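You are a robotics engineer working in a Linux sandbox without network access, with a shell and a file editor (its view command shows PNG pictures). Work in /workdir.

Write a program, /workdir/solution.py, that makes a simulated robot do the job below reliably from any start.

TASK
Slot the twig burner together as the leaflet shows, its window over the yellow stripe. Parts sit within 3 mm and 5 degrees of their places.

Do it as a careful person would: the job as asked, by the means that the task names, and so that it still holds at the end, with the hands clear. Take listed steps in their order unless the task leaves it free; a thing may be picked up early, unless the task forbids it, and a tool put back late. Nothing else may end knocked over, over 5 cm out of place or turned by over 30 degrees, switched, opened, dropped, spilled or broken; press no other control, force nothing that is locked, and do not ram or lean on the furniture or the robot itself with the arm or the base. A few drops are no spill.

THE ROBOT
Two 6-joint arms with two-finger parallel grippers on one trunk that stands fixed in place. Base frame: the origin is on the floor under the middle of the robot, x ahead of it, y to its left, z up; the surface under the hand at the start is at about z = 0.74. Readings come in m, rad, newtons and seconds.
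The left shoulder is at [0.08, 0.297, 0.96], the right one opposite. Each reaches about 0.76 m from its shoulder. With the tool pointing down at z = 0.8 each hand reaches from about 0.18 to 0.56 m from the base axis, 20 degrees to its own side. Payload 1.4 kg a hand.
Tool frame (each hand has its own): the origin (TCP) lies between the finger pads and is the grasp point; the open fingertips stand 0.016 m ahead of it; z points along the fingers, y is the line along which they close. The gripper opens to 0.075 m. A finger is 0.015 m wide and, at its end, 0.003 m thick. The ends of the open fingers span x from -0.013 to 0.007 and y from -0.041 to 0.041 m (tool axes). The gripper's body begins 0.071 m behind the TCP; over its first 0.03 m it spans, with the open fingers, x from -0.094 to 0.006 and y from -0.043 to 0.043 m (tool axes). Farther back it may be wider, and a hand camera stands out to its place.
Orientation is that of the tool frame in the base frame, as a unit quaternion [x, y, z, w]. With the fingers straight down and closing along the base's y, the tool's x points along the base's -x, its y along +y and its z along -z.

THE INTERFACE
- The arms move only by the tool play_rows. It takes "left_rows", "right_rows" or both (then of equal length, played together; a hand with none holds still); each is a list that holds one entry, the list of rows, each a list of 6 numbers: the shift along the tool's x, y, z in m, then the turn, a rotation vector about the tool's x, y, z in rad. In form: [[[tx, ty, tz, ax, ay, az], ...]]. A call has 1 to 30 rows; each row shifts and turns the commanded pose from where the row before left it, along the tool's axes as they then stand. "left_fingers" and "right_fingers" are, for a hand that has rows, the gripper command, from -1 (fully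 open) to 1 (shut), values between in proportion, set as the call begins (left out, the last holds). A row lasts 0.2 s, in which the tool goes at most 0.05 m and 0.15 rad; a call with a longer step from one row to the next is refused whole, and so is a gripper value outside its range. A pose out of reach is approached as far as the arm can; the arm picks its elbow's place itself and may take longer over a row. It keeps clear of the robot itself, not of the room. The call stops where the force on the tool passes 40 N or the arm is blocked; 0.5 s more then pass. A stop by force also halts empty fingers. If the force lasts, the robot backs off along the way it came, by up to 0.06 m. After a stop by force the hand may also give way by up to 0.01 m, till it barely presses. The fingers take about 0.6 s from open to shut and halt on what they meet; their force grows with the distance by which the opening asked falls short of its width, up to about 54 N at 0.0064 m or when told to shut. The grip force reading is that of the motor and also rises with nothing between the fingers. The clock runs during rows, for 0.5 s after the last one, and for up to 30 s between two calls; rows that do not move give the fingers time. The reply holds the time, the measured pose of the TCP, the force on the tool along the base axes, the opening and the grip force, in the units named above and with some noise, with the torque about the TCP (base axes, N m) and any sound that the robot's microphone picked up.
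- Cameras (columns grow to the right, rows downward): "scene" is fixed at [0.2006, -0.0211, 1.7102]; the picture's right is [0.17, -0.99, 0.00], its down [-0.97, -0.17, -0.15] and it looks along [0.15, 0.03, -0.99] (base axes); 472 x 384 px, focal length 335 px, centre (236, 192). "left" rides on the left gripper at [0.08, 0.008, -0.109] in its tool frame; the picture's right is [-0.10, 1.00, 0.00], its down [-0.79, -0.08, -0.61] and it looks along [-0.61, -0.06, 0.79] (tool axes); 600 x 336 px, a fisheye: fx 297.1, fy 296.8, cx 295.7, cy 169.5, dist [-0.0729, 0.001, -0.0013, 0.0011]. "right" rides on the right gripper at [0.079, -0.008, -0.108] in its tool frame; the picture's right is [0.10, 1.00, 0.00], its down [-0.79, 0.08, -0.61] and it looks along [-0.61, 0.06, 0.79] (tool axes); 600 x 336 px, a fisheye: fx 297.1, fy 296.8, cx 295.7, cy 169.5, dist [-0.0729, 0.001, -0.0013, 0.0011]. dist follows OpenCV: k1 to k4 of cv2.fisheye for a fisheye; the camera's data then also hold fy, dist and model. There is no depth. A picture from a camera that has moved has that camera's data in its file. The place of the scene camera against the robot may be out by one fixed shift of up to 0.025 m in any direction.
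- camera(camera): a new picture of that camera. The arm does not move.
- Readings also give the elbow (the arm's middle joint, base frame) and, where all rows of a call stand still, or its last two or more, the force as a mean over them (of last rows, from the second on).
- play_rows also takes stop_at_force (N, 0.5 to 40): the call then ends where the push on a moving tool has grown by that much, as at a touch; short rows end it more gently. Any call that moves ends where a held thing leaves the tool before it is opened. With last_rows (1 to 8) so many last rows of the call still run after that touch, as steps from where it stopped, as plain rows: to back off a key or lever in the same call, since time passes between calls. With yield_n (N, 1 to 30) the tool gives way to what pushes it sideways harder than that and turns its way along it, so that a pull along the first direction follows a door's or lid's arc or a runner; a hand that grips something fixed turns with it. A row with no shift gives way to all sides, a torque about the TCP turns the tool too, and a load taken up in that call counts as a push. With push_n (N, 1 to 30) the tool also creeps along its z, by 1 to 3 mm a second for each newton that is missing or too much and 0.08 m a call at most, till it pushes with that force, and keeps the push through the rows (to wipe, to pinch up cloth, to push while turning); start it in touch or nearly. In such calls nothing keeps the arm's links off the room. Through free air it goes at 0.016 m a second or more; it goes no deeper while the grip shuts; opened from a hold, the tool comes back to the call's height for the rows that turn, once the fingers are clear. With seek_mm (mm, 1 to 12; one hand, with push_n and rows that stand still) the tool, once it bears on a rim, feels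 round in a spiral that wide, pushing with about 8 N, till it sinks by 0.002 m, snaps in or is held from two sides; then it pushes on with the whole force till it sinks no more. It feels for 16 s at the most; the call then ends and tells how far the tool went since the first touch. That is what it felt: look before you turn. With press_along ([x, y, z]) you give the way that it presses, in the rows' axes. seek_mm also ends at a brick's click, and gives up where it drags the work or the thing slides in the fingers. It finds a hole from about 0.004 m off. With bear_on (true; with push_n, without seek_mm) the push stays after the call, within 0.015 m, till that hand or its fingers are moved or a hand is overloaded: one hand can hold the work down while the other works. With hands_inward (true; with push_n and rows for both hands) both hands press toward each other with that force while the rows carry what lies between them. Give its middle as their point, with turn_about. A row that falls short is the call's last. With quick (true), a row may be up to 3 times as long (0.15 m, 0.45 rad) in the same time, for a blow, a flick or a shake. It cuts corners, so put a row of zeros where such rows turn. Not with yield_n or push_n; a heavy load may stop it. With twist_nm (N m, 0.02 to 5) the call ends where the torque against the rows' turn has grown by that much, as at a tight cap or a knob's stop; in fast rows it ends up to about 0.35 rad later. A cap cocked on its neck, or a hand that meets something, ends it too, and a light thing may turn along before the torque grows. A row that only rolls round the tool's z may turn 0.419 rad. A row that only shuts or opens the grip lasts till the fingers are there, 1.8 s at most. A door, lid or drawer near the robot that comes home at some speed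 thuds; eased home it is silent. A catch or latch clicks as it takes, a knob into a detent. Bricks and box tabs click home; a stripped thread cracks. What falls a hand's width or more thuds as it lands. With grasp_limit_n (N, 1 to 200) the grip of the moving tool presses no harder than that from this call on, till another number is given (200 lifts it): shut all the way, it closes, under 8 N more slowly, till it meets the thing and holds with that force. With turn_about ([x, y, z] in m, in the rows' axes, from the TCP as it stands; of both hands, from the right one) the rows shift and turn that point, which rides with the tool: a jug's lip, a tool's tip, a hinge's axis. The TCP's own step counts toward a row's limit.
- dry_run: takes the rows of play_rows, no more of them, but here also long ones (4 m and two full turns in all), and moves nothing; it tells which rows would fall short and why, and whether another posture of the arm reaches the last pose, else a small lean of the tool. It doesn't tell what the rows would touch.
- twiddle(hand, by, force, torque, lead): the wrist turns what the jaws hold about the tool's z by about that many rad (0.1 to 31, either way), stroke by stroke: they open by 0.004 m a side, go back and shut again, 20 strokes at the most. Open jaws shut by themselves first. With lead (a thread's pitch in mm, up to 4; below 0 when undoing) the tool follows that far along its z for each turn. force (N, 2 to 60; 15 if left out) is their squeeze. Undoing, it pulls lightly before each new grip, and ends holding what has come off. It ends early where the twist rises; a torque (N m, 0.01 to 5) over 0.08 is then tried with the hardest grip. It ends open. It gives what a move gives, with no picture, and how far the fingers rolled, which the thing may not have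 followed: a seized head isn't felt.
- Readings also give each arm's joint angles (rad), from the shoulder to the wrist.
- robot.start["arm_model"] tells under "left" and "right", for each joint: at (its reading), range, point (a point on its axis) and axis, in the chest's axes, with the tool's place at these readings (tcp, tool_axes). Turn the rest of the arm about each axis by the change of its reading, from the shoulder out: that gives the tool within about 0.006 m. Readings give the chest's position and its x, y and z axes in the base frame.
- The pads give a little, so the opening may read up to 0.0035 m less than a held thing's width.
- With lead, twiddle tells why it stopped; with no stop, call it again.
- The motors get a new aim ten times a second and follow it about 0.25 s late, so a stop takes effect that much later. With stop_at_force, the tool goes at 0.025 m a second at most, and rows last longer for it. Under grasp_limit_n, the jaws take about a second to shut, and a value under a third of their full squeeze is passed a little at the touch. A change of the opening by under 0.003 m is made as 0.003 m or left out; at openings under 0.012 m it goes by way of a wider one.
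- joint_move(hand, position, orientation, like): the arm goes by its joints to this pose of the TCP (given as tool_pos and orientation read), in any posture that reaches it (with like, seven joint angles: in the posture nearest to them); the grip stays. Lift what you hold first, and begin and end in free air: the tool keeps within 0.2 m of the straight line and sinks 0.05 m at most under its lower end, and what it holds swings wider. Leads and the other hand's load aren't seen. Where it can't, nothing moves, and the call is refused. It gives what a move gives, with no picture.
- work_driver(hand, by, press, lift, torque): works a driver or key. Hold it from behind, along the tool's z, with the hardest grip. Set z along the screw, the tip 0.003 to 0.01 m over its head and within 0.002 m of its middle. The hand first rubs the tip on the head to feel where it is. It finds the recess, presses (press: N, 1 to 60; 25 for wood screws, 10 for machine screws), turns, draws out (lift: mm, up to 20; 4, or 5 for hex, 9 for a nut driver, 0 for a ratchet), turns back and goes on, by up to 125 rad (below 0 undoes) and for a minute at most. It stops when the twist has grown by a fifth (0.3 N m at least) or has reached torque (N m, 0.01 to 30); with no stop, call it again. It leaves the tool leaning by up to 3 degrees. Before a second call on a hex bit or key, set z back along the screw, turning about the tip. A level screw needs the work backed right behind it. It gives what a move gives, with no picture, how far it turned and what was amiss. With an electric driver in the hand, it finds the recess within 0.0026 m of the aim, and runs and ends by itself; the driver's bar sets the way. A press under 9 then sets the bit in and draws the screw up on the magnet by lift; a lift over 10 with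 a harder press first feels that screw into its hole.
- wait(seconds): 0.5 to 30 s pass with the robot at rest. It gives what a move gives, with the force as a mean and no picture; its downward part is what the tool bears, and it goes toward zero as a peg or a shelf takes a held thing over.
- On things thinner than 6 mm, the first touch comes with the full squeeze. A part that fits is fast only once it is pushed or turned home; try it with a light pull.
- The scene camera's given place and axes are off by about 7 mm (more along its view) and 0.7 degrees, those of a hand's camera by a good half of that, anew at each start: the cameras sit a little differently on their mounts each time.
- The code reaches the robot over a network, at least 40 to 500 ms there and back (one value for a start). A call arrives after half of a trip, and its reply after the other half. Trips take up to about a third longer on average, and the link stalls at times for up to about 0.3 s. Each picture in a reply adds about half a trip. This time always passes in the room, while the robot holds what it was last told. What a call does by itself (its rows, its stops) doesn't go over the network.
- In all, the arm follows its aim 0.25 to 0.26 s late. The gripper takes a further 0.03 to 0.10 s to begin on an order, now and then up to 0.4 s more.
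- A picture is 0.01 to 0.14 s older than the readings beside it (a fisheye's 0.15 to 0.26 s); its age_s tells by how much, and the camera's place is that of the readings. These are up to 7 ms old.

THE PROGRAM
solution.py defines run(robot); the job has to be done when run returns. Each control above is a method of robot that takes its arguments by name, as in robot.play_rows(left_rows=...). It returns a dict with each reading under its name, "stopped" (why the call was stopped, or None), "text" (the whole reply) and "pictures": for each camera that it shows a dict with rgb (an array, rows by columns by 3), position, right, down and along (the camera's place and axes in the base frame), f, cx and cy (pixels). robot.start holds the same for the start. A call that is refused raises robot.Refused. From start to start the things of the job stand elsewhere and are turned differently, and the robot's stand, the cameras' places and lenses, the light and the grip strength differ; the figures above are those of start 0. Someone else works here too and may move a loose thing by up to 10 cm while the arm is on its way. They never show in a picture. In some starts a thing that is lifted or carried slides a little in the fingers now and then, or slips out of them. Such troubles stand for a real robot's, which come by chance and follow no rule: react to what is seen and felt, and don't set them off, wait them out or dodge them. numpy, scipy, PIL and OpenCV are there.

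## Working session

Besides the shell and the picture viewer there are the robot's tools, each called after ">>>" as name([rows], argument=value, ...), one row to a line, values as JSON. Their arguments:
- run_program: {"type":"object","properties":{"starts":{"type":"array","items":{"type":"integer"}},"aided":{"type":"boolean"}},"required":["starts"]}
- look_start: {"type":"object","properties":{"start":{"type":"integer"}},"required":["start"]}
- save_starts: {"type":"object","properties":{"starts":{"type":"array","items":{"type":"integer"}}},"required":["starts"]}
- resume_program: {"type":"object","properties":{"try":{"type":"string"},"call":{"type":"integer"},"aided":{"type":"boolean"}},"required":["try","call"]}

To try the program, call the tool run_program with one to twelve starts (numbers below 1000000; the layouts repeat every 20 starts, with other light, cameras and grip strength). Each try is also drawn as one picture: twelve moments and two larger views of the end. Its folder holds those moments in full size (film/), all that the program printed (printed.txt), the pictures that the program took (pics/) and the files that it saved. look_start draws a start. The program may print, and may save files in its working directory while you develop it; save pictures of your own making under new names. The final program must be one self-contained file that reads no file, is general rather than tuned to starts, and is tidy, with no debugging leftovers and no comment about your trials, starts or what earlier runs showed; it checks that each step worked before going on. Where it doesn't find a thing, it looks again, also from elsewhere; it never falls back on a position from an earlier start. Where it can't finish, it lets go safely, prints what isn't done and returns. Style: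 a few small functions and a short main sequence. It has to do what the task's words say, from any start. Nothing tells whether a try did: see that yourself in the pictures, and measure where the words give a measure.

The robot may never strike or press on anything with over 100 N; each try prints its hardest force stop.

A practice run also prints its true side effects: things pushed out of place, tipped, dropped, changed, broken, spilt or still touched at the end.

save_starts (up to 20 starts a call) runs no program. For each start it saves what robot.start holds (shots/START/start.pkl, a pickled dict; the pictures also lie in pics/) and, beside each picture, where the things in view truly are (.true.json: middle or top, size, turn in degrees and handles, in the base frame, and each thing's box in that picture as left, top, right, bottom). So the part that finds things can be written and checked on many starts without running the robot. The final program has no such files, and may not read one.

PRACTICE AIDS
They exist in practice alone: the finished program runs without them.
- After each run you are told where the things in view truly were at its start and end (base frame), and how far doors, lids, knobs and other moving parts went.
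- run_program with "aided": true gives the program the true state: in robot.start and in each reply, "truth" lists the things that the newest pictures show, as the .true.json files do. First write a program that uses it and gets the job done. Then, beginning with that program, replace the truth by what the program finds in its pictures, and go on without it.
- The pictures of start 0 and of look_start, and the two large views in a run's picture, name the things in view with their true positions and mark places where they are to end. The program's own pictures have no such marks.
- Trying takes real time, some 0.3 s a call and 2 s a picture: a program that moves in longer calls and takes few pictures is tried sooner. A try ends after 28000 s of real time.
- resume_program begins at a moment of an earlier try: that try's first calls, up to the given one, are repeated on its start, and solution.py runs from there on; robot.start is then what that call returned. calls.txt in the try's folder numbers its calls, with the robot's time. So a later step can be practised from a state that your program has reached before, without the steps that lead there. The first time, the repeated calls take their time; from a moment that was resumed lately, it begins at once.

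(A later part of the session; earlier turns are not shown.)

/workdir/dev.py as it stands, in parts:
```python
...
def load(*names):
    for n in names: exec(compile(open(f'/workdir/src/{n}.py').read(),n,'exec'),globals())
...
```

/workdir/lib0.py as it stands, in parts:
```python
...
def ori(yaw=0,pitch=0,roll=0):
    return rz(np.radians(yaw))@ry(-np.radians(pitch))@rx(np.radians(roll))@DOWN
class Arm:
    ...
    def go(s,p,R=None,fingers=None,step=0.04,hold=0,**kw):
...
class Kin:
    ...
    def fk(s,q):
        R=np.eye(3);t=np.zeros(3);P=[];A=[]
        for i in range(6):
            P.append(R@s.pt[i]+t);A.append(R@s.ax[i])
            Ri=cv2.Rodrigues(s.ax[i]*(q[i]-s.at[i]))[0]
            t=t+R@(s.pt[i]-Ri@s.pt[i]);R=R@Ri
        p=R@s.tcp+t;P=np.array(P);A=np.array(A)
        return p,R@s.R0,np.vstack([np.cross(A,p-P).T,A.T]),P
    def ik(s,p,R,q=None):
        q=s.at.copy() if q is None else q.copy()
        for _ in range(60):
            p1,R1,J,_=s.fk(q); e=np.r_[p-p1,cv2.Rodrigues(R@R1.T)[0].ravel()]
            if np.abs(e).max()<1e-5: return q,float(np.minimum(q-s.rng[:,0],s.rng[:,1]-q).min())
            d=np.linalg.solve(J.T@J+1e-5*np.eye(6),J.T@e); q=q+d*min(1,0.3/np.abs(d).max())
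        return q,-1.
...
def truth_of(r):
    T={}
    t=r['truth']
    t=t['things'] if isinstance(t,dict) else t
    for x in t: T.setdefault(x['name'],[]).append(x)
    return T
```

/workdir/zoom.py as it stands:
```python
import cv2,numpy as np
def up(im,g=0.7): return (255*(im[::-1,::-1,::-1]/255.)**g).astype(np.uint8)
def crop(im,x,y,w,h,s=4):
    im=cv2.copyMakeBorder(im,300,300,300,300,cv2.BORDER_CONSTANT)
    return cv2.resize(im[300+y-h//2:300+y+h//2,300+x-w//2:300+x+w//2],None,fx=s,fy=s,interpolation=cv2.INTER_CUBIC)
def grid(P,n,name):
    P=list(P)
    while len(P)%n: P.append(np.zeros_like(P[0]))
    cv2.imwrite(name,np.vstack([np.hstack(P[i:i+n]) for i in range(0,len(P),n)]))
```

View /workdir/view/a.png

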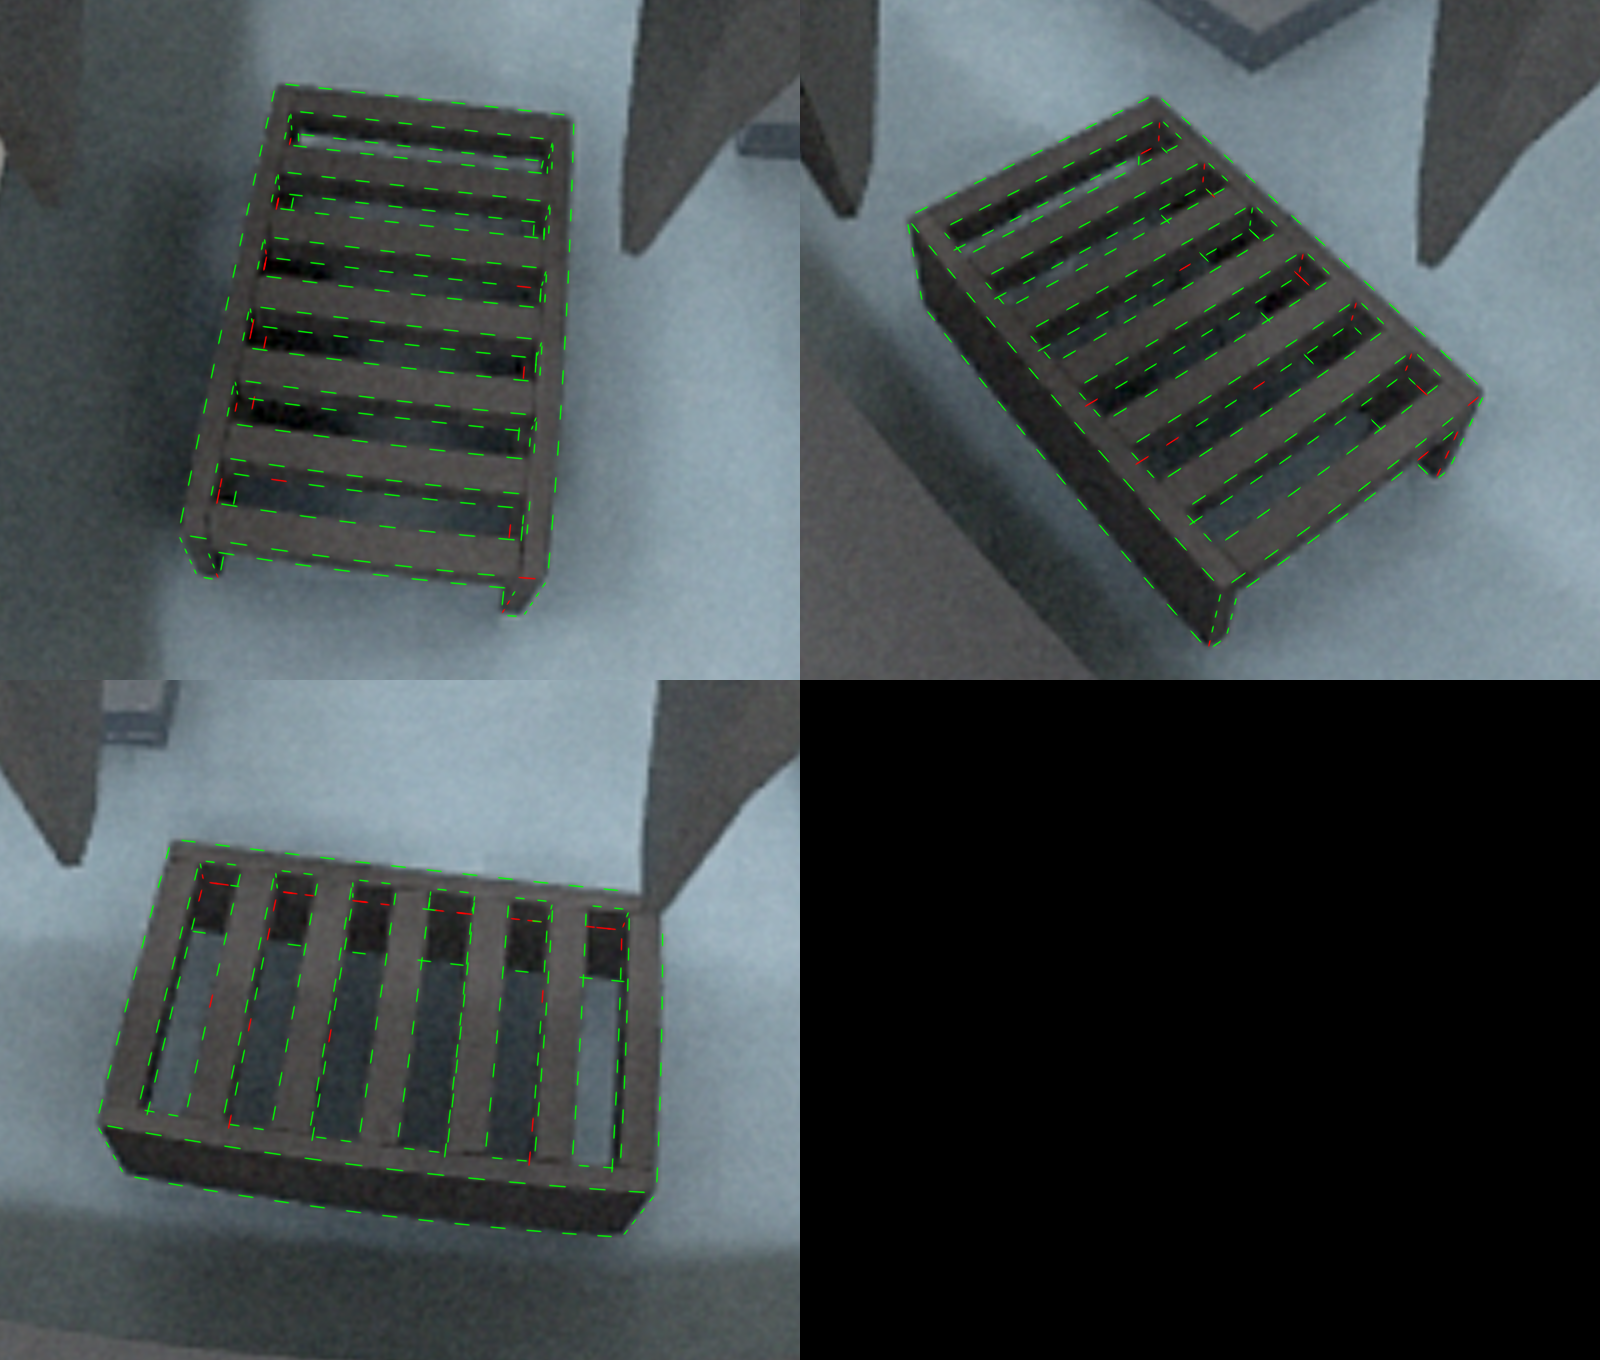

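View /workdir/view/b.png

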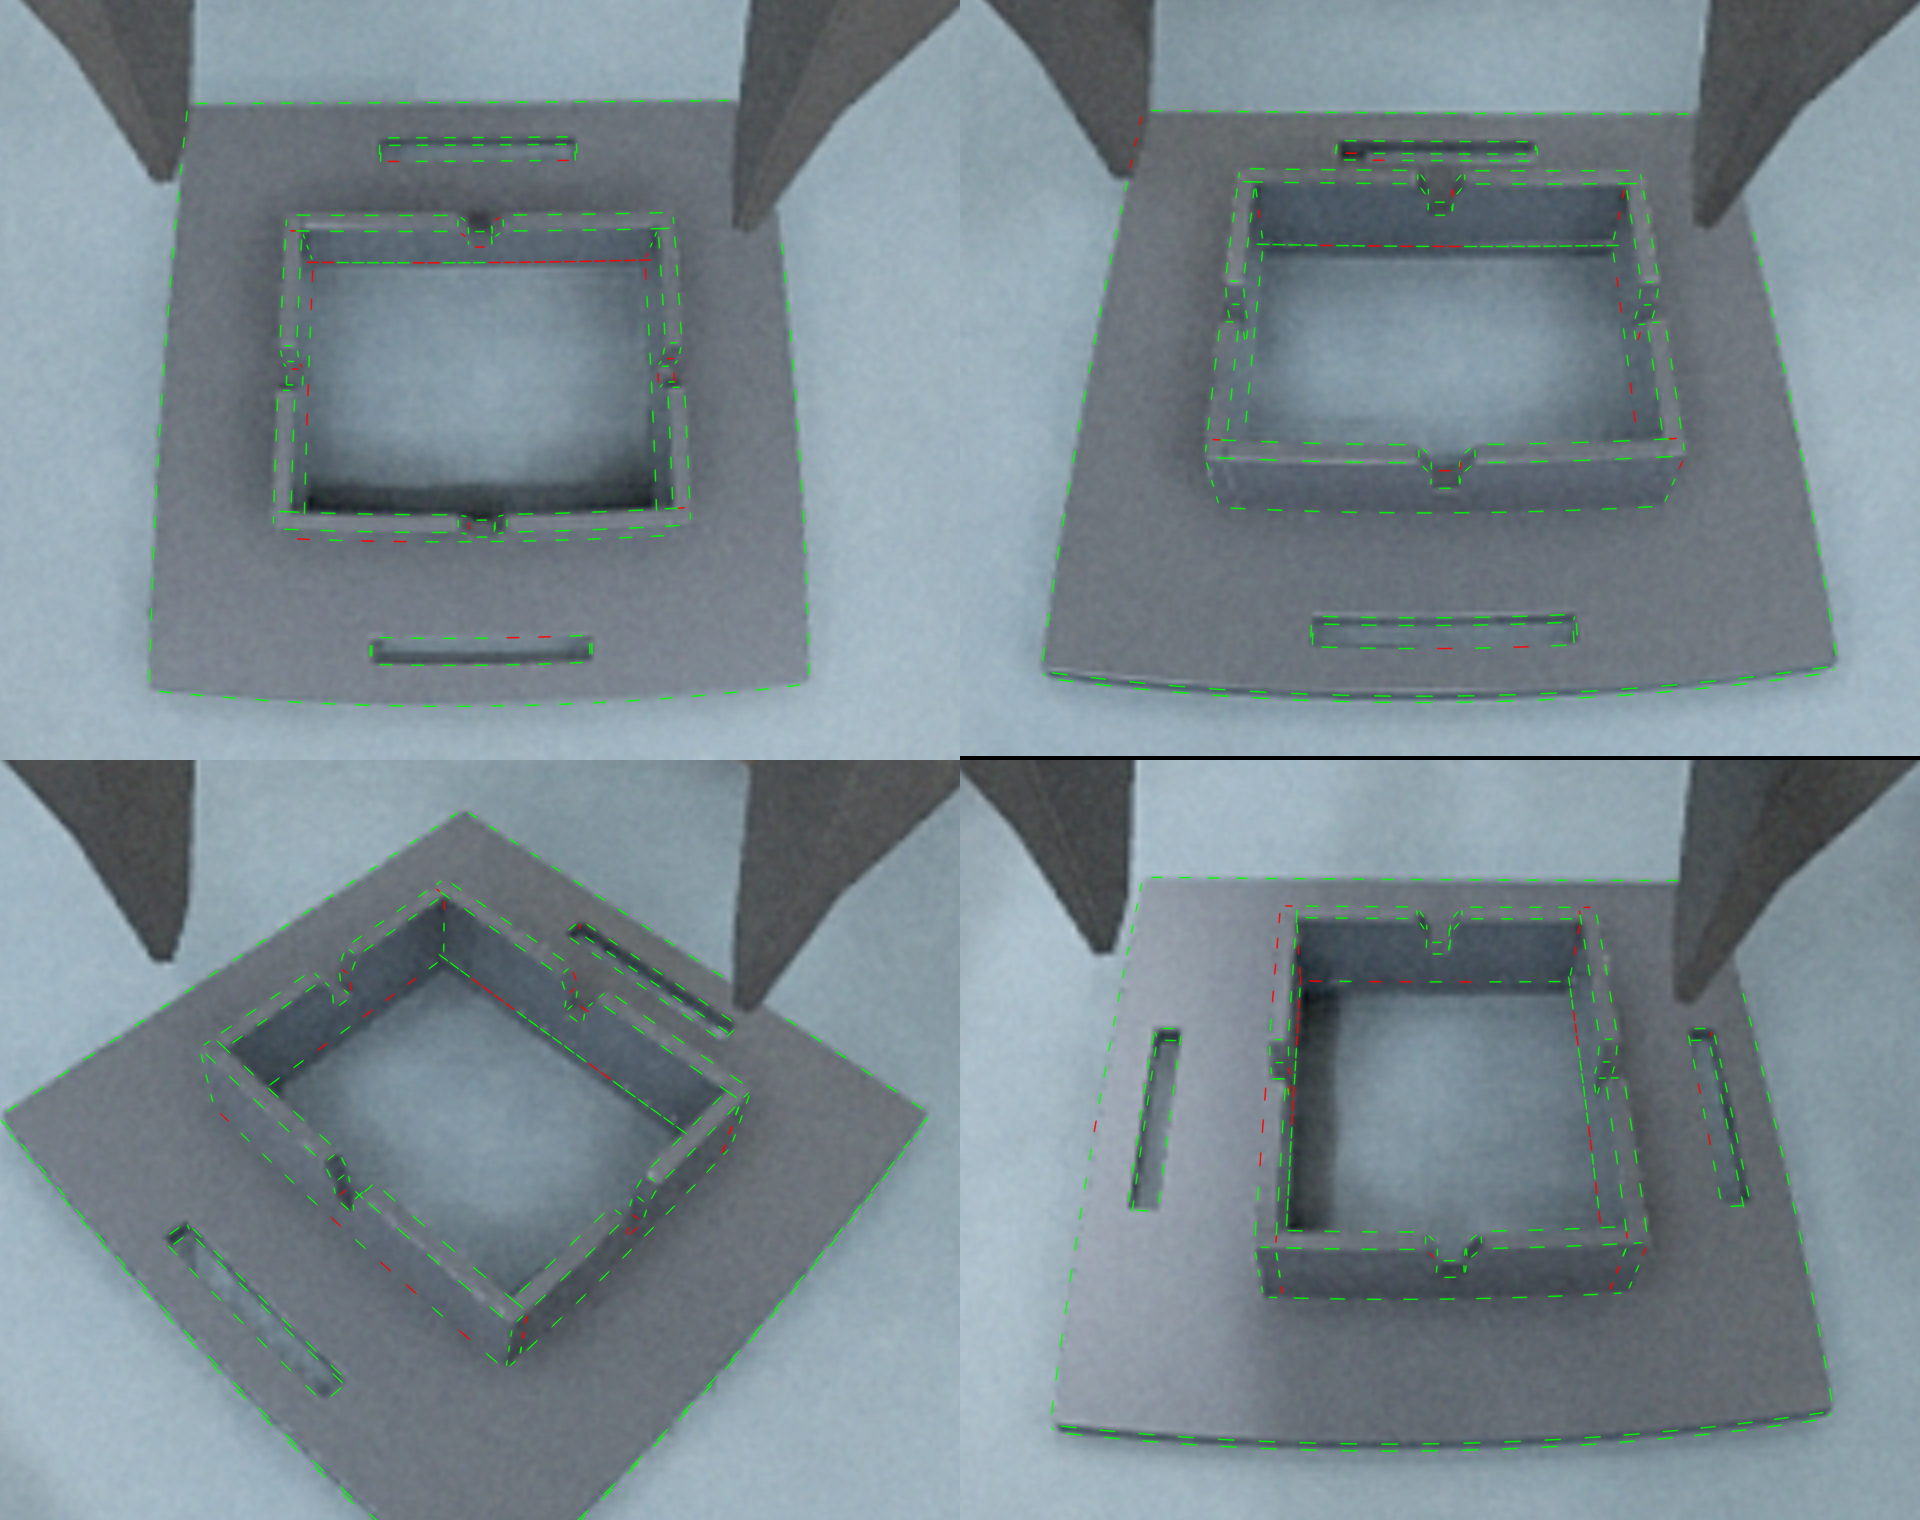

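```bash
cd /workdir && cat > t7.py <<'EOF'
from lib0 import *
import json,glob
np.set_printoptions(linewidth=200,precision=3,suppress=True)
st=pickle.load(open('shots/0/start.pkl','rb'))
K={s:Kin(st,s) for s in ('left','right')}
k=K['left']; print(k.rng.T); p,R,J,P=k.fk(k.at); print((P-p)@R); print(k.ax@R); print(k.at)
def things(i):
    T={}
    for c in ('scene','left','right'):
        d=json.load(open(f'shots/{i}/pics/000_{c}.true.json')); d=d['things'] if isinstance(d,dict) else d
        for x in d:
            L=T.setdefault(x['name'],[])
            if not any(np.allclose(x['centre'],y['centre']) for y in L): L.append(x)
    return T
def ok(side,pts,yaw,pitch):
    return min(K[side].ik(np.array(p),ori(yaw,pitch))[1] for p in pts)>0.08
def rng_(side,A,ya,B,yb):
    g=[p for p in range(0,61,5) if ok(side,A,ya,p) and ok(side,B,yb,p)]
    return f'{g[0]}-{g[-1]}' if g else '--'
def wrap(a): return (a+90)%180-90
if __name__=='__main__':
  for i in range(20):
    T=things(i); 
    if 'burner foot plate' not in T: print(i,'no foot'); continue
    f=np.array(T['burner foot plate'][0]['centre'][:2]); out=[]
    col=lambda c,zs:[(c[0],c[1],z) for z in zs]
    def item(name,side,off,dy,zp,zq,dyaw=0):
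        r=[]
        for x in T.get(name,[]):
            r.append(rng_(side,col(x['centre'],zp),wrap(x['yaw']+dyaw),col(f+off,zq),dy))
        return '/'.join(r)
    print(i,f,'lin',item('firebrick liner','right',(0,.036),0,(.84,.9),(.84,.88),90),'side',item('side plate','left',(0,-.048),0,(.865,.99),(.865,.99)),
      'plain',item('plain plate','left',(.048,0),-90,(.84,.97),(.84,.97)),'win',item('window plate','left',(-.048,0),-90,(.84,.97),(.84,.97)),
      'low',item('lower pot bar','left',(0,0),0,(.775,.93),(.89,.93)),'up',item('upper pot bar','left',(0,0),-90,(.775,.94),(.89,.94)),
      'flue',item('flue top','right',(0,0),0,(.76,.9),(.87,.9),90),item('flue top','right',(0,0),90,(.76,.9),(.87,.9),0),'gr',*[item('fire grate',s,(0,0),0,(.76,.82),(.76,.82),90) for s in K],[ (x['centre'][:2],wrap(x['yaw']+90)) for x in T.get('fire grate',[])])
EOF
python3 t7.py
```

```text
[[-2.583 -1.536  0.035 -1.536  0.035 -2.059]
 [ 3.019  2.059  3.054  1.536  3.107  2.059]]
[[ 0.308  0.05   0.035]
 [ 0.288  0.047 -0.006]
 [ 0.205  0.034 -0.256]
 [-0.044 -0.    -0.24 ]
 [-0.083 -0.005 -0.166]
 [-0.044 -0.    -0.131]]
[[ 0.001  0.005  1.   ]
 [-0.137  0.991 -0.005]
 [-0.137  0.991 -0.005]
 [-0.137  0.991 -0.005]
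 [-0.991 -0.137 -0.   ]
 [-0.     0.    -1.   ]]
[0.137 0.319 1.554 1.267 1.566 0.138]
0 [0.375 0.075] lin 15-60/15-60 side 10-60/10-60 plain 10-60 win 5-60 low 0-30 up 0-50 flue 10-20 10-60 gr -- 0-60 [([0.233, -0.049], 86.0)]
1 [0.375 0.125] lin 35-60/35-60 side 5-60/5-60 plain 5-60 win 5-60 low 0-25 up 0-30 flue 25-60 -- gr 0-40 15-60 [([0.236, 0.15], 49.0)]
2 [0.425 0.025] lin 15-60/15-60 side 25-60/25-60 plain 25-60 win 15-60 low 10-60 up 10-60 flue 10-50 10-40 gr 0-60 0-60 [([0.289, 0.132], -3.0)]
3 [ 0.475 -0.025] lin 25-60/25-60 side 40-60/40-60 plain 50-60 win 25-60 low 25-60 up 30-60 flue 10-60 15-60 gr -- 5-60 [([0.336, -0.241], 57.0)]
4 [0.375 0.025] lin 5-60/5-60 side 20-60/20-60 plain 15-60 win 10-60 low 0-40 up 0-50 flue 0-45 0-60 gr -- 0-60 [([0.416, -0.316], -17.0)]
5 [0.425 0.075] lin 25-60/25-60 side 15-60/15-60 plain 20-60 win 10-60 low 5-50 up 0-55 flue 20-60 20-60 gr 0-20 10-60 [([0.277, 0.113], 68.0)]
6 [0.425 0.025] lin 20-60/15-60 side 25-60/25-60 plain 25-60 win 25-60 low 10-45 up 10-45 flue 10-60 10-60 gr -- 0-50 [([0.364, -0.321], 81.0)]
7 no foot
8 [0.425 0.075] lin 25-60/25-60 side 15-60/15-60 plain 20-60 win 10-60 low 5-45 up 0-45 flue 20-60 20-60 gr 0-60 -- [([0.278, -0.065], -85.0)]
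9 [0.425 0.025] lin 15-60/15-60 side 25-60/25-60 plain 25-60 win 20-60 low 10-40 up 10-50 flue 10-45 10-45 gr -- 0-60 [([0.383, -0.124], 77.0)]
10 [0.475 0.075] lin 35-60/35-60 side 25-60/25-60 plain 40-60 win 15-60 low 10-50 up 15-55 flue 30-60 30-60 gr -- 25-60 [([0.596, -0.19], -23.0)]
11 no foot
12 [0.425 0.075] lin 25-60/25-60 side 15-60/15-60 plain 20-60 win 15-60 low 5-45 up 0-50 flue 20-60 20-60 gr 0-60 10-60 [([0.278, 0.105], -7.0)]
13 [0.475 0.125] lin 50-60/50-60 side 20-60/20-60 plain 40-60 win 15-60 low 5-60 up 5-50 flue 45-60 -- gr 5-60 -- [([0.316, -0.121], -72.0)]
14 [0.375 0.025] lin 10-60/10-60 side 20-60/20-60 plain 15-60 win 5-60 low 0-30 up 0-35 flue 0-60 0-60 gr 0-60 0-40 [([0.216, -0.131], 17.0)]
15 [0.375 0.025] lin 5-60/5-60 side 20-60/20-60 plain 15-60 win 15-60 low 0-50 up 0-60 flue 0-60 0-60 gr 0-60 0-60 [([0.226, 0.022], -10.0)]
16 [0.475 0.025] lin 25-60/25-60 side 30-60/30-60 plain 45-60 win 30-60 low 15-60 up 20-60 flue 20-60 20-60 gr 5-60 15-60 [([0.325, 0.054], 18.0)]
17 [0.425 0.025] lin 15-60/15-60 side 25-60/25-60 plain 25-60 win 10-60 low 10-45 up 10-55 flue 10-60 10-25 gr -- 0-55 [([0.285, -0.244], 89.0)]
18 [0.425 0.075] lin 25-60/25-60 side 15-60/15-60 plain 20-60 win 10-60 low 5-45 up 0-45 flue 20-60 -- gr 0-55 10-25 [([0.271, 0.088], -44.0)]
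19 [0.425 0.025] lin 20-60/15-60 side 25-60/25-60 plain 25-60 win 20-60 low 10-60 up 10-60 flue 10-55 10-55 gr 0-60 0-60 [([0.281, -0.097], -11.0)]
```

```bash
cd /workdir && cat > t8.py <<'EOF'
from dev import *
st,log=pickle.load(open('runs/006_start8/log.pkl','rb'))
out=[]
for r in log:
    if r['tag']=='other':
        out.append(cv2.resize(up(list(r['pictures'].values())[0]['rgb'],0.55),None,fx=1.5,fy=1.5,interpolation=cv2.INTER_CUBIC))
print(len(out)); grid(out[:4],2,'view/a.png')
EOF
python3 t8.py; ls runs/006_start8 runs/006_start8/film
```

```text
6
runs/006_start8:
calls.txt
film
film.png
log.pkl
pics
printed.txt
solution.py

runs/006_start8/film:
00_0s.png
01_5s.png
02_12s.png
03_17s.png
04_24s.png
05_31s.png
06_45s.png
07_50s.png
08_55s.png
09_61s.png
10_67s.png
11_71s.png
```

View /workdir/view/a.png

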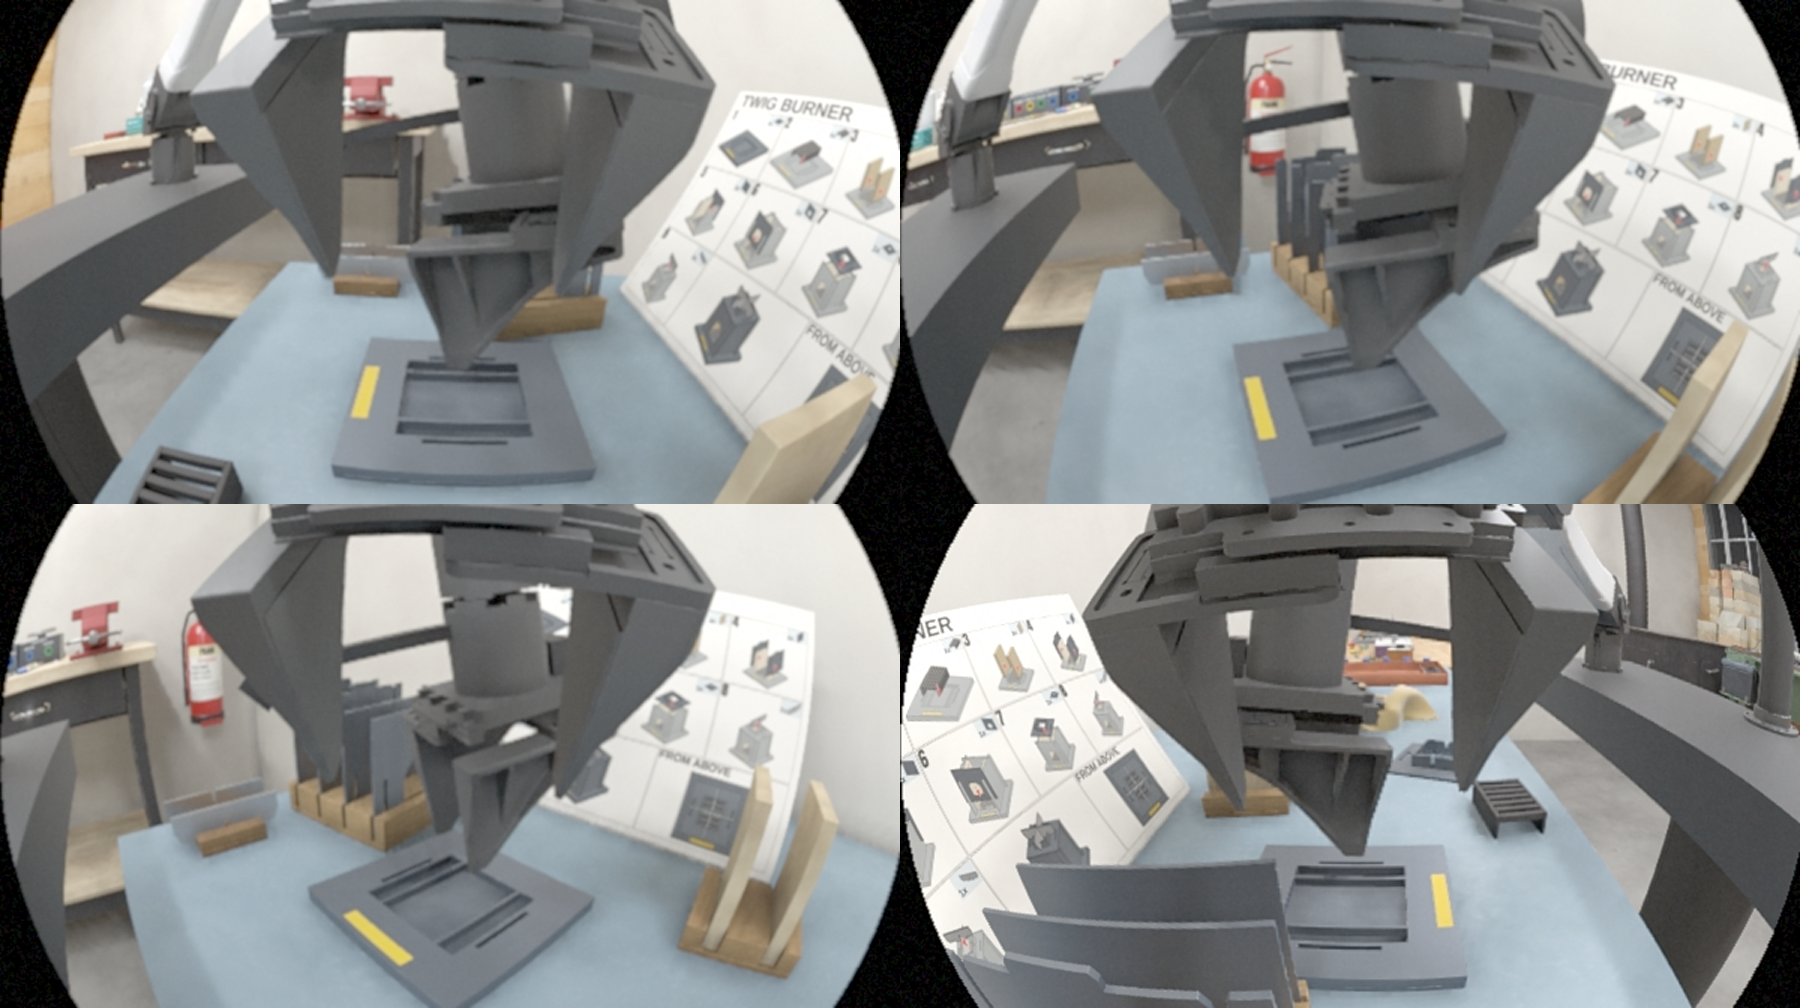

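```bash
cd /workdir && python3 -c "
import cv2,numpy as np
a=[cv2.imread('runs/006_start8/film/'+n) for n in ('04_24s.png','05_31s.png','10_67s.png','00_0s.png')]
print(a[0].shape)
a=[cv2.resize(x,None,fx=900/x.shape[1],fy=900/x.shape[1],interpolation=cv2.INTER_CUBIC) for x in a]
cv2.imwrite('view/a.png',np.vstack([np.hstack(a[:2]),np.hstack(a[2:])]))"
```

```text
(400, 640, 3)
```

View /workdir/view/a.png

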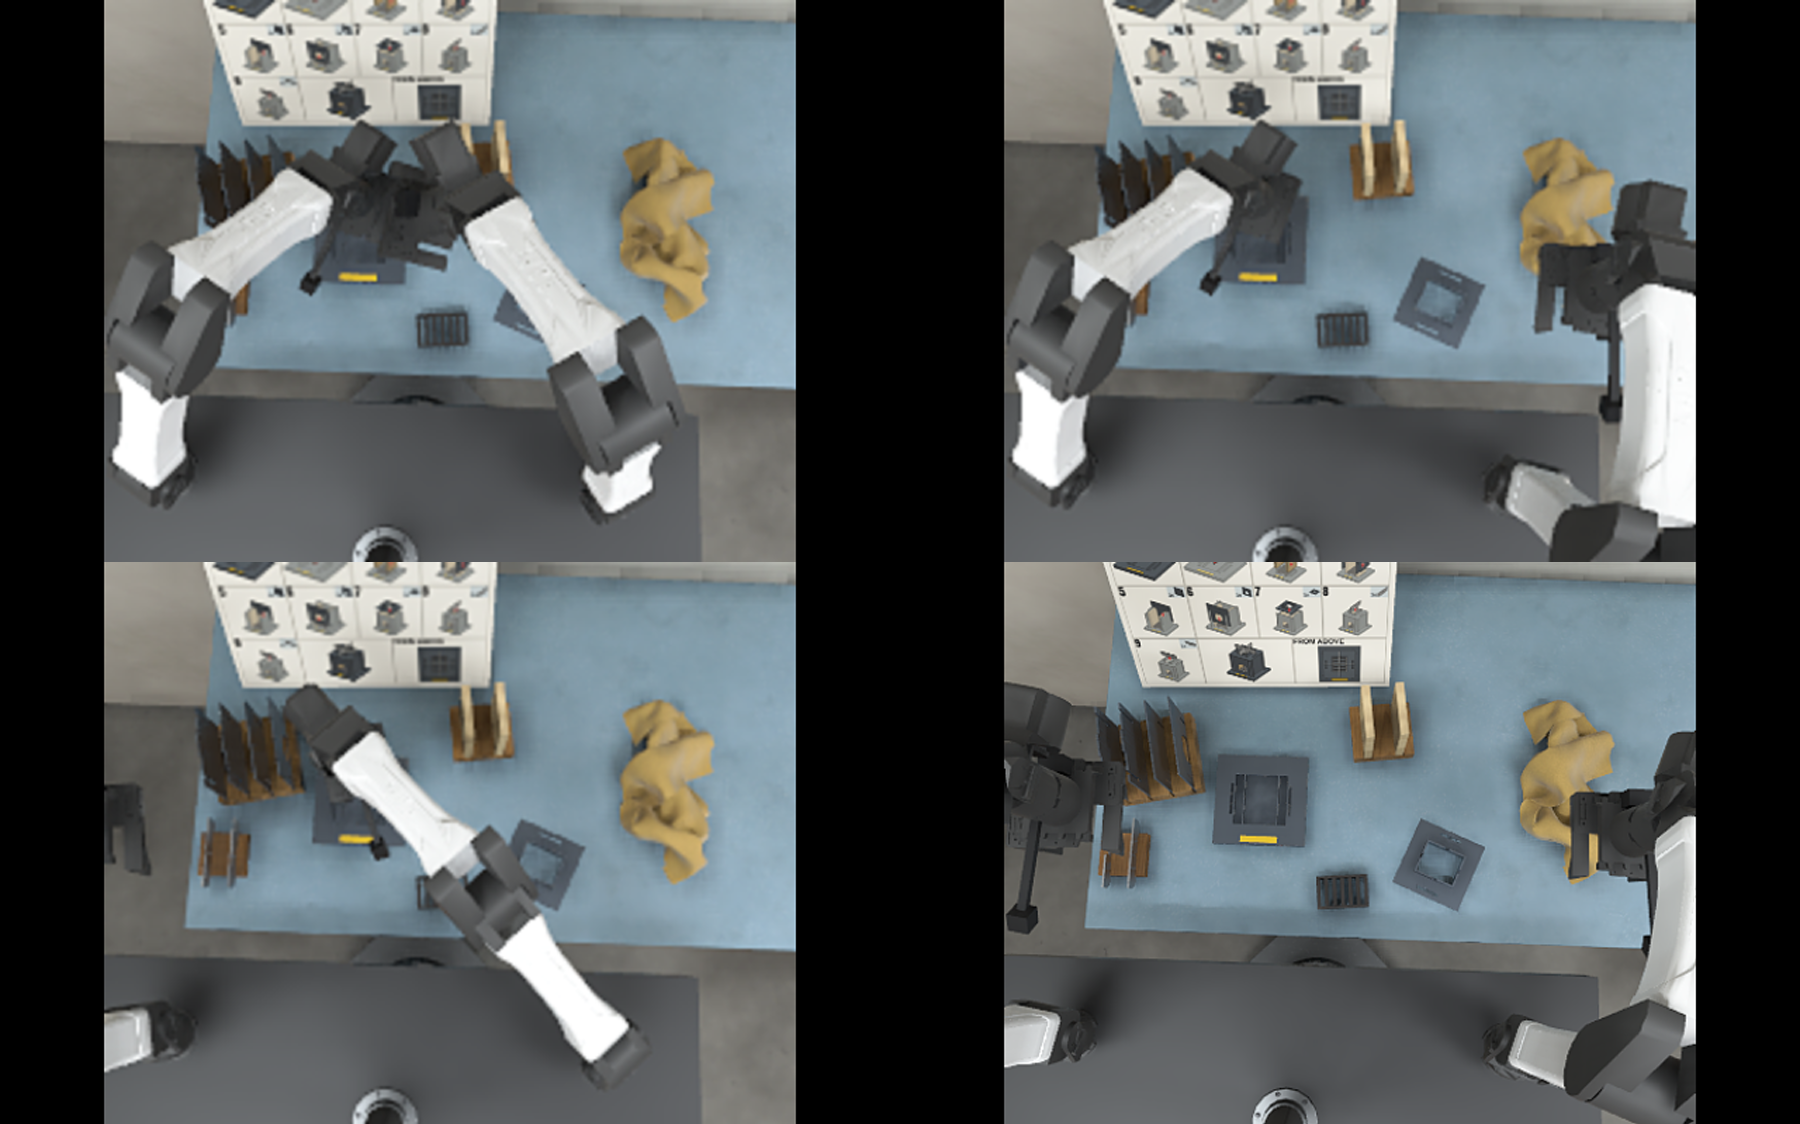

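```bash
cd /workdir && cat t3.py t4.py; python3 t4.py | tail -42; python3 - <<'EOF'
import pickle
st,log=pickle.load(open('runs/006_start8/log.pkl','rb'))
r=log[3]
print({k:v for k,v in r['pose'].items() if k.startswith('left') or k.startswith('chest') or k=='time_s'})
print({k:v for k,v in r['pictures']['left'].items() if k!='rgb'}, r['taken'])
EOF
```

```text
from t1 import *
from lib0 import Kin
from scipy.optimize import least_squares
par.update(px=41.6,g=26.5,lx=41.6,l0=29.2,l1=43.2,sx=25.7,s0=46.05,s1=50.1,y0=-70.85,y1=-60.85,yw=30)
P=pickle.load(open('footfits.pkl','rb'));S=foot(par);n=0;data=[]
for s,c in ((0,(.375,.075)),(8,(.425,.075)),(25,(.425,.075))):
    st,steps,log=pickle.load(open(f'runs/005_start{s}/log.pkl','rb'))
    for side in ('left','right'):
        K=Kin(st,side); rows=[]
        for r in log:
            if side not in r['pictures']: continue
            pic=pic_of(r); place,e=fit_one(pic,S,P[n],(1e-3,.005),n=2); n+=1
            q=np.array(r['pose'][side+'_joint angles'])[[0,1,3,4,5,6]]
            p,R,J,PP=K.fk(q); tool=pose(r['pose'][side+'_tool_pos'],Rotation.from_quat(r['pose'][side+'_orientation']).as_matrix())
            rows.append(dict(q=q,J=J,PP=PP,tool=tool,given=pic.given,cam=pose((*c,.74))@inverse(place),place=place,firm=e.firm,qc=K.ik(*r['cmd'],q)[0]))
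        data.append((s,side,rows))
pickle.dump(data,open('cal.pkl','wb'))
from dev import *
data=pickle.load(open('cal.pkl','rb'))
def design(r,kind):
    # camera-frame step per parameter
    C=r['given'];R=C[:3,:3];J=r['J'].copy();J[:3]+=np.cross(J[3:].T,C[:3,3]-r['tool'][:3,3]).T
    Jc=np.vstack([R.T@J[:3],R.T@J[3:]])
    cols=[Jc,np.eye(6)];sd=[[.03]*6,[.005]*3+[.01]*3]
    PP=r['PP'];ax=r['J'][3:].T
    masses=[(1,(PP[1]+PP[2])/2,1.5),(2,(PP[2]+PP[3])/2,1.0),(3,PP[4],0.5),(4,PP[5],0.4),(5,PP[5]+r['tool'][:3,2]*0.05,0.7)]
    tau=np.array([sum(m*ax[j]@np.cross(c-PP[j],[0,0,-9.81]) for k,c,m in masses if k>=j) for j in range(6)])
    if 'g' in kind: cols.append(Jc*tau);sd.append([.01]*3+[.05]*3)
    if 'b' in kind: cols.append(Jc*np.sign(r['qc']-r['q']));sd.append([.005]*6)
    if 'q' in kind: cols.append(Jc*r['q']);sd.append([.02]*6)
    if 'w' in kind:
        cols.append(adjoint(inverse(C))@adjoint(pose(PP[0])));sd.append([.005]*3+[.01]*3)
    return np.hstack(cols),np.concatenate(sd),tau
for kind in ('','g','gb','gq','gw','gqw'):
  print('==',kind)
  for s,side,rows in data:
    H=0;b=0;I=[]
    for r in rows:
        A,sd,tau=design(r,kind); y=step_of(inverse(r['given'])@r['cam']); Ad=adjoint(inverse(r['place']))
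        W=np.linalg.inv(np.linalg.inv(r['firm'])+np.diag([1e-4**2]*3+[1e-3**2]*3)); W=Ad.T@W@Ad
        H=H+A.T@W@A;b=b+A.T@W@y;I.append((A,y,Ad))
    x=np.linalg.solve(H+np.diag(1/sd**2),b)
    res=np.array([Ad@(y-A@x) for A,y,Ad in I])
    print(s,side[0],res[:,:3].std(0)*1e3,res[:,3:].std(0)/DEG,'off',x[:6]/DEG,'he',x[6:9]*1e3,x[9:12]/DEG,x[12:24]*1e3 if kind in('g','gb') else '')
== 
0 l [1.05 0.91 0.54] [0.31 0.55 0.12] off [-0.8  -1.08  1.17  0.23  0.29 -0.07] he [-2.29  0.65  7.1 ] [ 0.62  0.01 -0.17] 
0 r [0.63 0.48 0.45] [0.13 0.16 0.13] off [-0.49  0.68 -0.07  0.32 -0.26  1.47] he [  1.54  -0.33 -12.42] [-0.32  0.17  0.16] 
8 l [0.38 0.6  1.  ] [0.49 0.26 0.22] off [-0.11  0.25 -0.05 -0.71 -0.4   0.42] he [ -3.5   -3.06 -10.  ] [-0.88  0.42  0.25] 
8 r [0.71 0.61 0.91] [0.36 0.31 0.18] off [ 0.08  1.11 -1.01 -0.06 -0.73  0.18] he [-3.47 -6.33 -6.69] [-0.94 -0.12  0.13] 
25 l [1.26 1.34 1.16] [0.43 0.76 0.11] off [-0.97 -0.29  0.2   2.12  0.77 -0.29] he [1.11 0.56 7.61] [ 0.6  -0.44  0.74] 
25 r [0.65 0.57 0.5 ] [0.21 0.15 0.14] off [ 0.58  0.35 -0.16 -0.29  1.7   1.42] he [ -0.8   -3.55 -14.  ] [-0.51 -0.96 -0.25] 
== g
0 l [0.5  0.71 0.43] [0.2  0.18 0.13] off [-0.47  0.99 -0.82  0.71  0.7   0.4 ] he [-0.3   1.41  2.56] [ 0.34 -0.36 -0.12] [  0.    -0.84   1.79   6.38 -38.79   0.01]
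0 r [0.57 0.53 0.35] [0.1  0.16 0.14] off [-0.5  -1.6   1.34  0.34 -0.3   1.48] he [ 1.79 -4.85 -6.31] [-0.3   0.12  0.1 ] [ 0.    1.7  -3.4  18.06 30.67  0.65]
8 l [0.31 0.65 0.54] [0.26 0.18 0.19] off [-0.11 -2.49  1.   -1.1  -0.4   0.6 ] he [-2.91 -4.9  -4.62] [-0.51  0.29  0.28] [ 0.    2.31 -0.29 11.44 23.56 -0.08]
8 r [0.62 0.61 0.43] [0.2  0.12 0.17] off [-0.04 -2.1   1.24 -0.76 -0.99  0.07] he [-3.22 -8.71 -0.31] [-0.5  -0.2   0.06] [ 0.    2.2  -2.1   9.05 36.71  0.6 ]
25 l [0.6  0.89 0.79] [0.43 0.33 0.16] off [-0.86  2.94 -3.5   4.77  1.01 -1.1 ] he [-1.51 -4.92  6.09] [-0.54  0.05  0.32] [  0.    -1.63  -1.1   26.19 -10.9   -1.37]
25 r [0.64 0.57 0.41] [0.16 0.22 0.14] off [ 0.53 -1.01 -0.27 -0.5   1.63  1.44] he [ -0.9   -5.17 -10.83] [-0.38 -0.93 -0.29] [ 0.    0.87  2.14  4.68 17.31 -0.57]
== gb
0 l [0.44 0.56 0.49] [0.26 0.18 0.14] off [-0.33  0.44 -1.13  0.72  0.84  0.53] he [0.42 1.13 3.48] [ 0.34 -0.43 -0.19] [  0.    -0.18   3.2    8.31 -24.6   -0.4   -0.04  -1.12   0.26   0.11   1.68  -1.37]
0 r [0.5  0.33 0.3 ] [0.08 0.13 0.12] off [-0.4  -1.1  -1.99  0.02 -0.13  1.46] he [ 1.84 -1.88 -9.54] [-0.3   0.08  0.17] [ 0.    1.41  8.5   1.39 28.34  0.38 -1.01 -0.17  0.32 -0.7   0.52  0.74]
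8 l [0.3  0.3  0.37] [0.21 0.21 0.14] off [-0.08 -2.37  1.17 -1.83 -0.36  0.61] he [-2.44 -1.96 -6.61] [-0.39  0.25  0.17] [ 0.    2.23  1.53  3.74 20.08 -0.05 -0.37 -0.3  -0.01  0.45  1.77  1.11]
8 r [0.4  0.39 0.34] [0.21 0.13 0.14] off [-0.03 -1.33  0.6  -0.89 -0.97  0.16] he [-3.12 -6.13 -3.38] [-0.49 -0.2   0.02] [ 0.    1.84 -0.21  1.34 24.74  0.02 -1.26 -0.22  0.18 -0.16 -0.03  0.9 ]
25 l [0.6  0.49 0.57] [0.34 0.28 0.11] off [-0.82  3.34 -3.97  4.04  1.09 -1.04] he [-1.   -1.15  3.18] [-0.41  0.    0.16] [  0.    -1.84   2.6   15.59 -17.57  -1.51  -1.72  -0.41   0.27   0.65   0.35   0.92]
25 r [0.55 0.43 0.39] [0.15 0.16 0.11] off [ 0.6  -0.27 -0.68 -0.66  1.76  1.61] he [ -1.62  -3.3  -13.14] [-0.39 -0.78 -0.32] [ 0.    0.17  4.17 -6.17  4.42 -0.77 -0.89  0.38  0.65 -0.09 -0.04 -0.32]
== gq
0 l [0.59 0.57 0.54] [0.17 0.28 0.16] off [-0.05 -2.53 -2.73  1.7  -0.38  0.31] he [-1.18 -0.39  4.71] [ 0.32 -0.19  0.05] 
0 r [0.58 0.53 0.25] [0.1  0.15 0.14] off [-0.41 -0.15  2.43 -1.41  0.11  1.46] he [ 1.87 -2.22 -9.17] [-0.25  0.11  0.1 ] 
8 l [0.29 0.64 0.49] [0.26 0.18 0.17] off [-0.01 -1.    2.14 -2.24 -1.23  0.57] he [-2.83 -3.78 -6.05] [-0.52  0.3   0.24] 
8 r [0.6  0.58 0.27] [0.21 0.15 0.15] off [ 0.06 -0.52  3.5  -2.37 -1.49  0.06] he [-2.98 -5.85 -3.04] [-0.42 -0.24  0.05] 
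25 l [0.48 0.74 0.7 ] [0.45 0.31 0.16] off [-0.11  2.87 -3.55  3.94 -1.22 -1.04] he [-2.03 -2.29  2.32] [-0.58  0.14  0.39] 
25 r [0.61 0.58 0.41] [0.18 0.22 0.14] off [ 0.77 -0.85  0.55 -1.22  0.58  1.48] he [ -0.76  -4.33 -12.12] [-0.44 -0.94 -0.35] 
== gw
0 l [0.44 0.49 0.33] [0.12 0.25 0.14] off [ 0.33 -0.5   0.79  0.85  0.39  1.09] he [-1.17  0.56  3.95] [ 0.28 -0.16  0.01] 
0 r [0.47 0.49 0.29] [0.1  0.1  0.13] off [ 0.03 -1.07  2.31 -0.09 -0.63  1.97] he [ 1.4  -5.59 -5.96] [-0.41  0.16  0.37] 
8 l [0.29 0.64 0.55] [0.21 0.16 0.16] off [-0.36 -1.42  0.35 -0.7  -0.43  0.48] he [-2.55 -2.92 -6.19] [-0.4   0.22  0.27] 
8 r [0.59 0.55 0.26] [0.08 0.09 0.14] off [-0.62 -0.21  0.2  -1.11 -1.04 -0.08] he [-4.27 -7.23  0.49] [-0.13  0.01  0.23] 
25 l [0.36 0.63 0.53] [0.18 0.18 0.14] off [ 0.16 -1.21  0.42  4.35  0.82 -0.18] he [-1.67 -1.25  1.62] [-0.49  0.06  0.26] 
25 r [0.62 0.58 0.4 ] [0.13 0.18 0.14] off [ 0.43 -0.51 -0.27 -0.56  1.57  1.42] he [-1.5  -6.35 -9.48] [-0.42 -0.82 -0.2 ] 
== gqw
0 l [0.43 0.49 0.35] [0.16 0.25 0.14] off [ 0.47 -1.11 -0.56  0.45  0.04  1.03] he [-1.12 -0.77  5.48] [ 0.29 -0.17  0.01] 
0 r [0.49 0.49 0.34] [0.09 0.07 0.12] off [ 0.48 -0.66  1.45 -1.84  0.12  1.87] he [ 1.48 -4.2  -7.9 ] [-0.45  0.16  0.33] 
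8 l [0.28 0.61 0.52] [0.23 0.15 0.14] off [-0.12 -0.63  0.36 -1.2  -1.97  0.43] he [-2.51 -1.32 -8.63] [-0.45  0.23  0.27] 
8 r [0.57 0.54 0.25] [0.07 0.1  0.12] off [ 0.1  -0.15 -0.23 -2.39 -1.17  0.02] he [-3.82 -5.76 -1.52] [-0.18 -0.06  0.17] 
25 l [0.35 0.61 0.5 ] [0.21 0.17 0.1 ] off [ 0.5  -0.21  0.61  3.44 -1.05 -0.25] he [-1.79  0.4  -0.88] [-0.55  0.1   0.27] 
25 r [0.6  0.58 0.4 ] [0.15 0.18 0.13] off [ 0.86 -0.44 -0.28 -1.54  0.88  1.52] he [ -1.28  -5.55 -10.78] [-0.47 -0.85 -0.26] 
{'time_s': 12.1, 'left_tool_pos': [0.3602, 0.0492, 0.9306], 'left_orientation': [0.0, 0.976, -0.002, 0.219], 'left_contact_force': [-0.5, -0.2, 0.2], 'left_mean force': [0.42, -0.61, 0.18], 'left_moment': [0.03, 0.02, -0.02], 'left_width': 0.019, 'left_grasp_force': 0.0, 'left_joint angles': [0.75, 0.286, 0.0, 1.698, 0.822, 1.864, 0.7], 'left_elbow': [0.129, 0.236, 1.213], "left joints allow a turn about the tool's z of": [2.793, -1.396], 'chest position': [0.0001, -0.0, 0.96], 'chest axes': [[1.0, 0.0, 0.0], [0.0, 1.0, 0.0], [0.0, 0.0, 1.0]]}
{'position': array([0.241 , 0.0571, 0.9954]), 'right': array([0.0893, 0.9952, 0.0396]), 'down': array([ 0.4502, -0.0758,  0.8896]), 'along': array([ 0.8884, -0.0616, -0.4548]), 'f': 297.1, 'cx': 295.7, 'cy': 169.5, 'fy': 296.8, 'dist': array([-0.0729,  0.001 , -0.0013,  0.0011]), 'model': 'fisheye', 'age_s': 0.174} 
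```

```bash
cd /workdir && cat > exp_motion.py <<'EOF'
def run(robot):
    A={s:Arm(robot,s) for s in ('left','right')}
    K={s:Kin(robot.start,s) for s in A}
    T=truth_of(robot.start)
    f=np.array(T['burner foot plate'][0]['centre'])
    log=[]
    A['right'].go([0.3,-0.35,0.96],ori(0))
    L=A['left'];k=K['left']
    p0,R0=f+[0.02,0,0.115],ori(0,15)
    L.go(p0+[0,0,0.05],R0,fingers=0.9); L.go(p0,R0)
    q0=k.ik(p0,R0)[0]; pm,Rm=k.fk(q0)[:2]
    def play(seq,tag,pic=False,hold=1):
        rows=[]
        for p,R in seq:
            rows.append(list(map(float,L.cR.T@(p-L.cp)))+list(map(float,Rot.from_matrix(L.cR.T@R).as_rotvec()))); L.cp,L.cR=p,R
        r=robot.play_rows(left_rows=[rows+[[0.]*6]*hold]); r.pop('truth',None)
        e=dict(tag=tag,r=r,cmd=(L.cp,L.cR))
        if pic: e['pic']=robot.camera(camera='left')['pictures']['left']
        log.append(e)
    def J(d): 
        p,R=k.fk(q0+d)[:2]; return p-pm+p0,R@Rm.T@R0
    def C(*d): return p0+np.array(d)*1e-3,R0
    E=np.eye(6)
    for j in range(6):
        for s in (1,-1,1,-1):
            play([J(E[j]*s*0.03),J(E[j]*s*0.03),J(E[j]*s*0.015),J(E[j]*0)],('back',j,s),True,2)
    for n in range(12): play([C(0,0.3*max(0,n-3),10),C(0,0.3*max(0,n-3),10),C(0,0.3*max(0,n-3),5),C(0,0.3*max(0,n-3),0)],('vert',n))
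    for n in range(12):
        c=np.array([0,0.3*max(0,n-3),0]); qq=k.ik(*C(*c))[0]-q0; d=np.array([1,-1,1,1,1,1])*0.025
        play([J(qq+d),J(qq+d),J(qq+d),J(qq+d/2),J(qq)],('all',n))
    for n in range(12):
        c=np.array([0,0.3*max(0,n-3),0]); qq=k.ik(*C(*c))[0]-q0; d=np.array([1,-1,1,1,1,1])*0.02
        play([J(qq+d*(-0.8)**i) for i in range(9)]+[J(qq)],('dither',n))
    for n in range(12):
        c=np.array([0,0.3*max(0,n-3),0]); qq=k.ik(*C(*c))[0]-q0; d=np.array([1,-1,1,1,1,1])*0.025
        play([J(qq+d),J(qq+d),J(qq+d),J(qq)],('fast',n))
    for n in range(30): play([C(0,0.4*n,0)],('creep',n),hold=0)
    play([C(0,0,0)],('reset',0))
    for a in (4,5,6,7,8,9,10,12,14,-4,-5,-6,-7,-8,-9,-10,-12,-14):
        q=k.ik(np.array(log[-1]['r']['left_tool_pos']),Rot.from_quat(log[-1]['r']['left_orientation']).as_matrix())[0]-q0
        c=E[0]*q[0]
        play([J(c),J(c+E[0]*a*1e-3),J(c)],('pulse',a))
    pickle.dump((robot.start,log),open('log.pkl','wb'))
EOF
cat lib0.py exp_motion.py > solution.py
```

```text
(no output)
```

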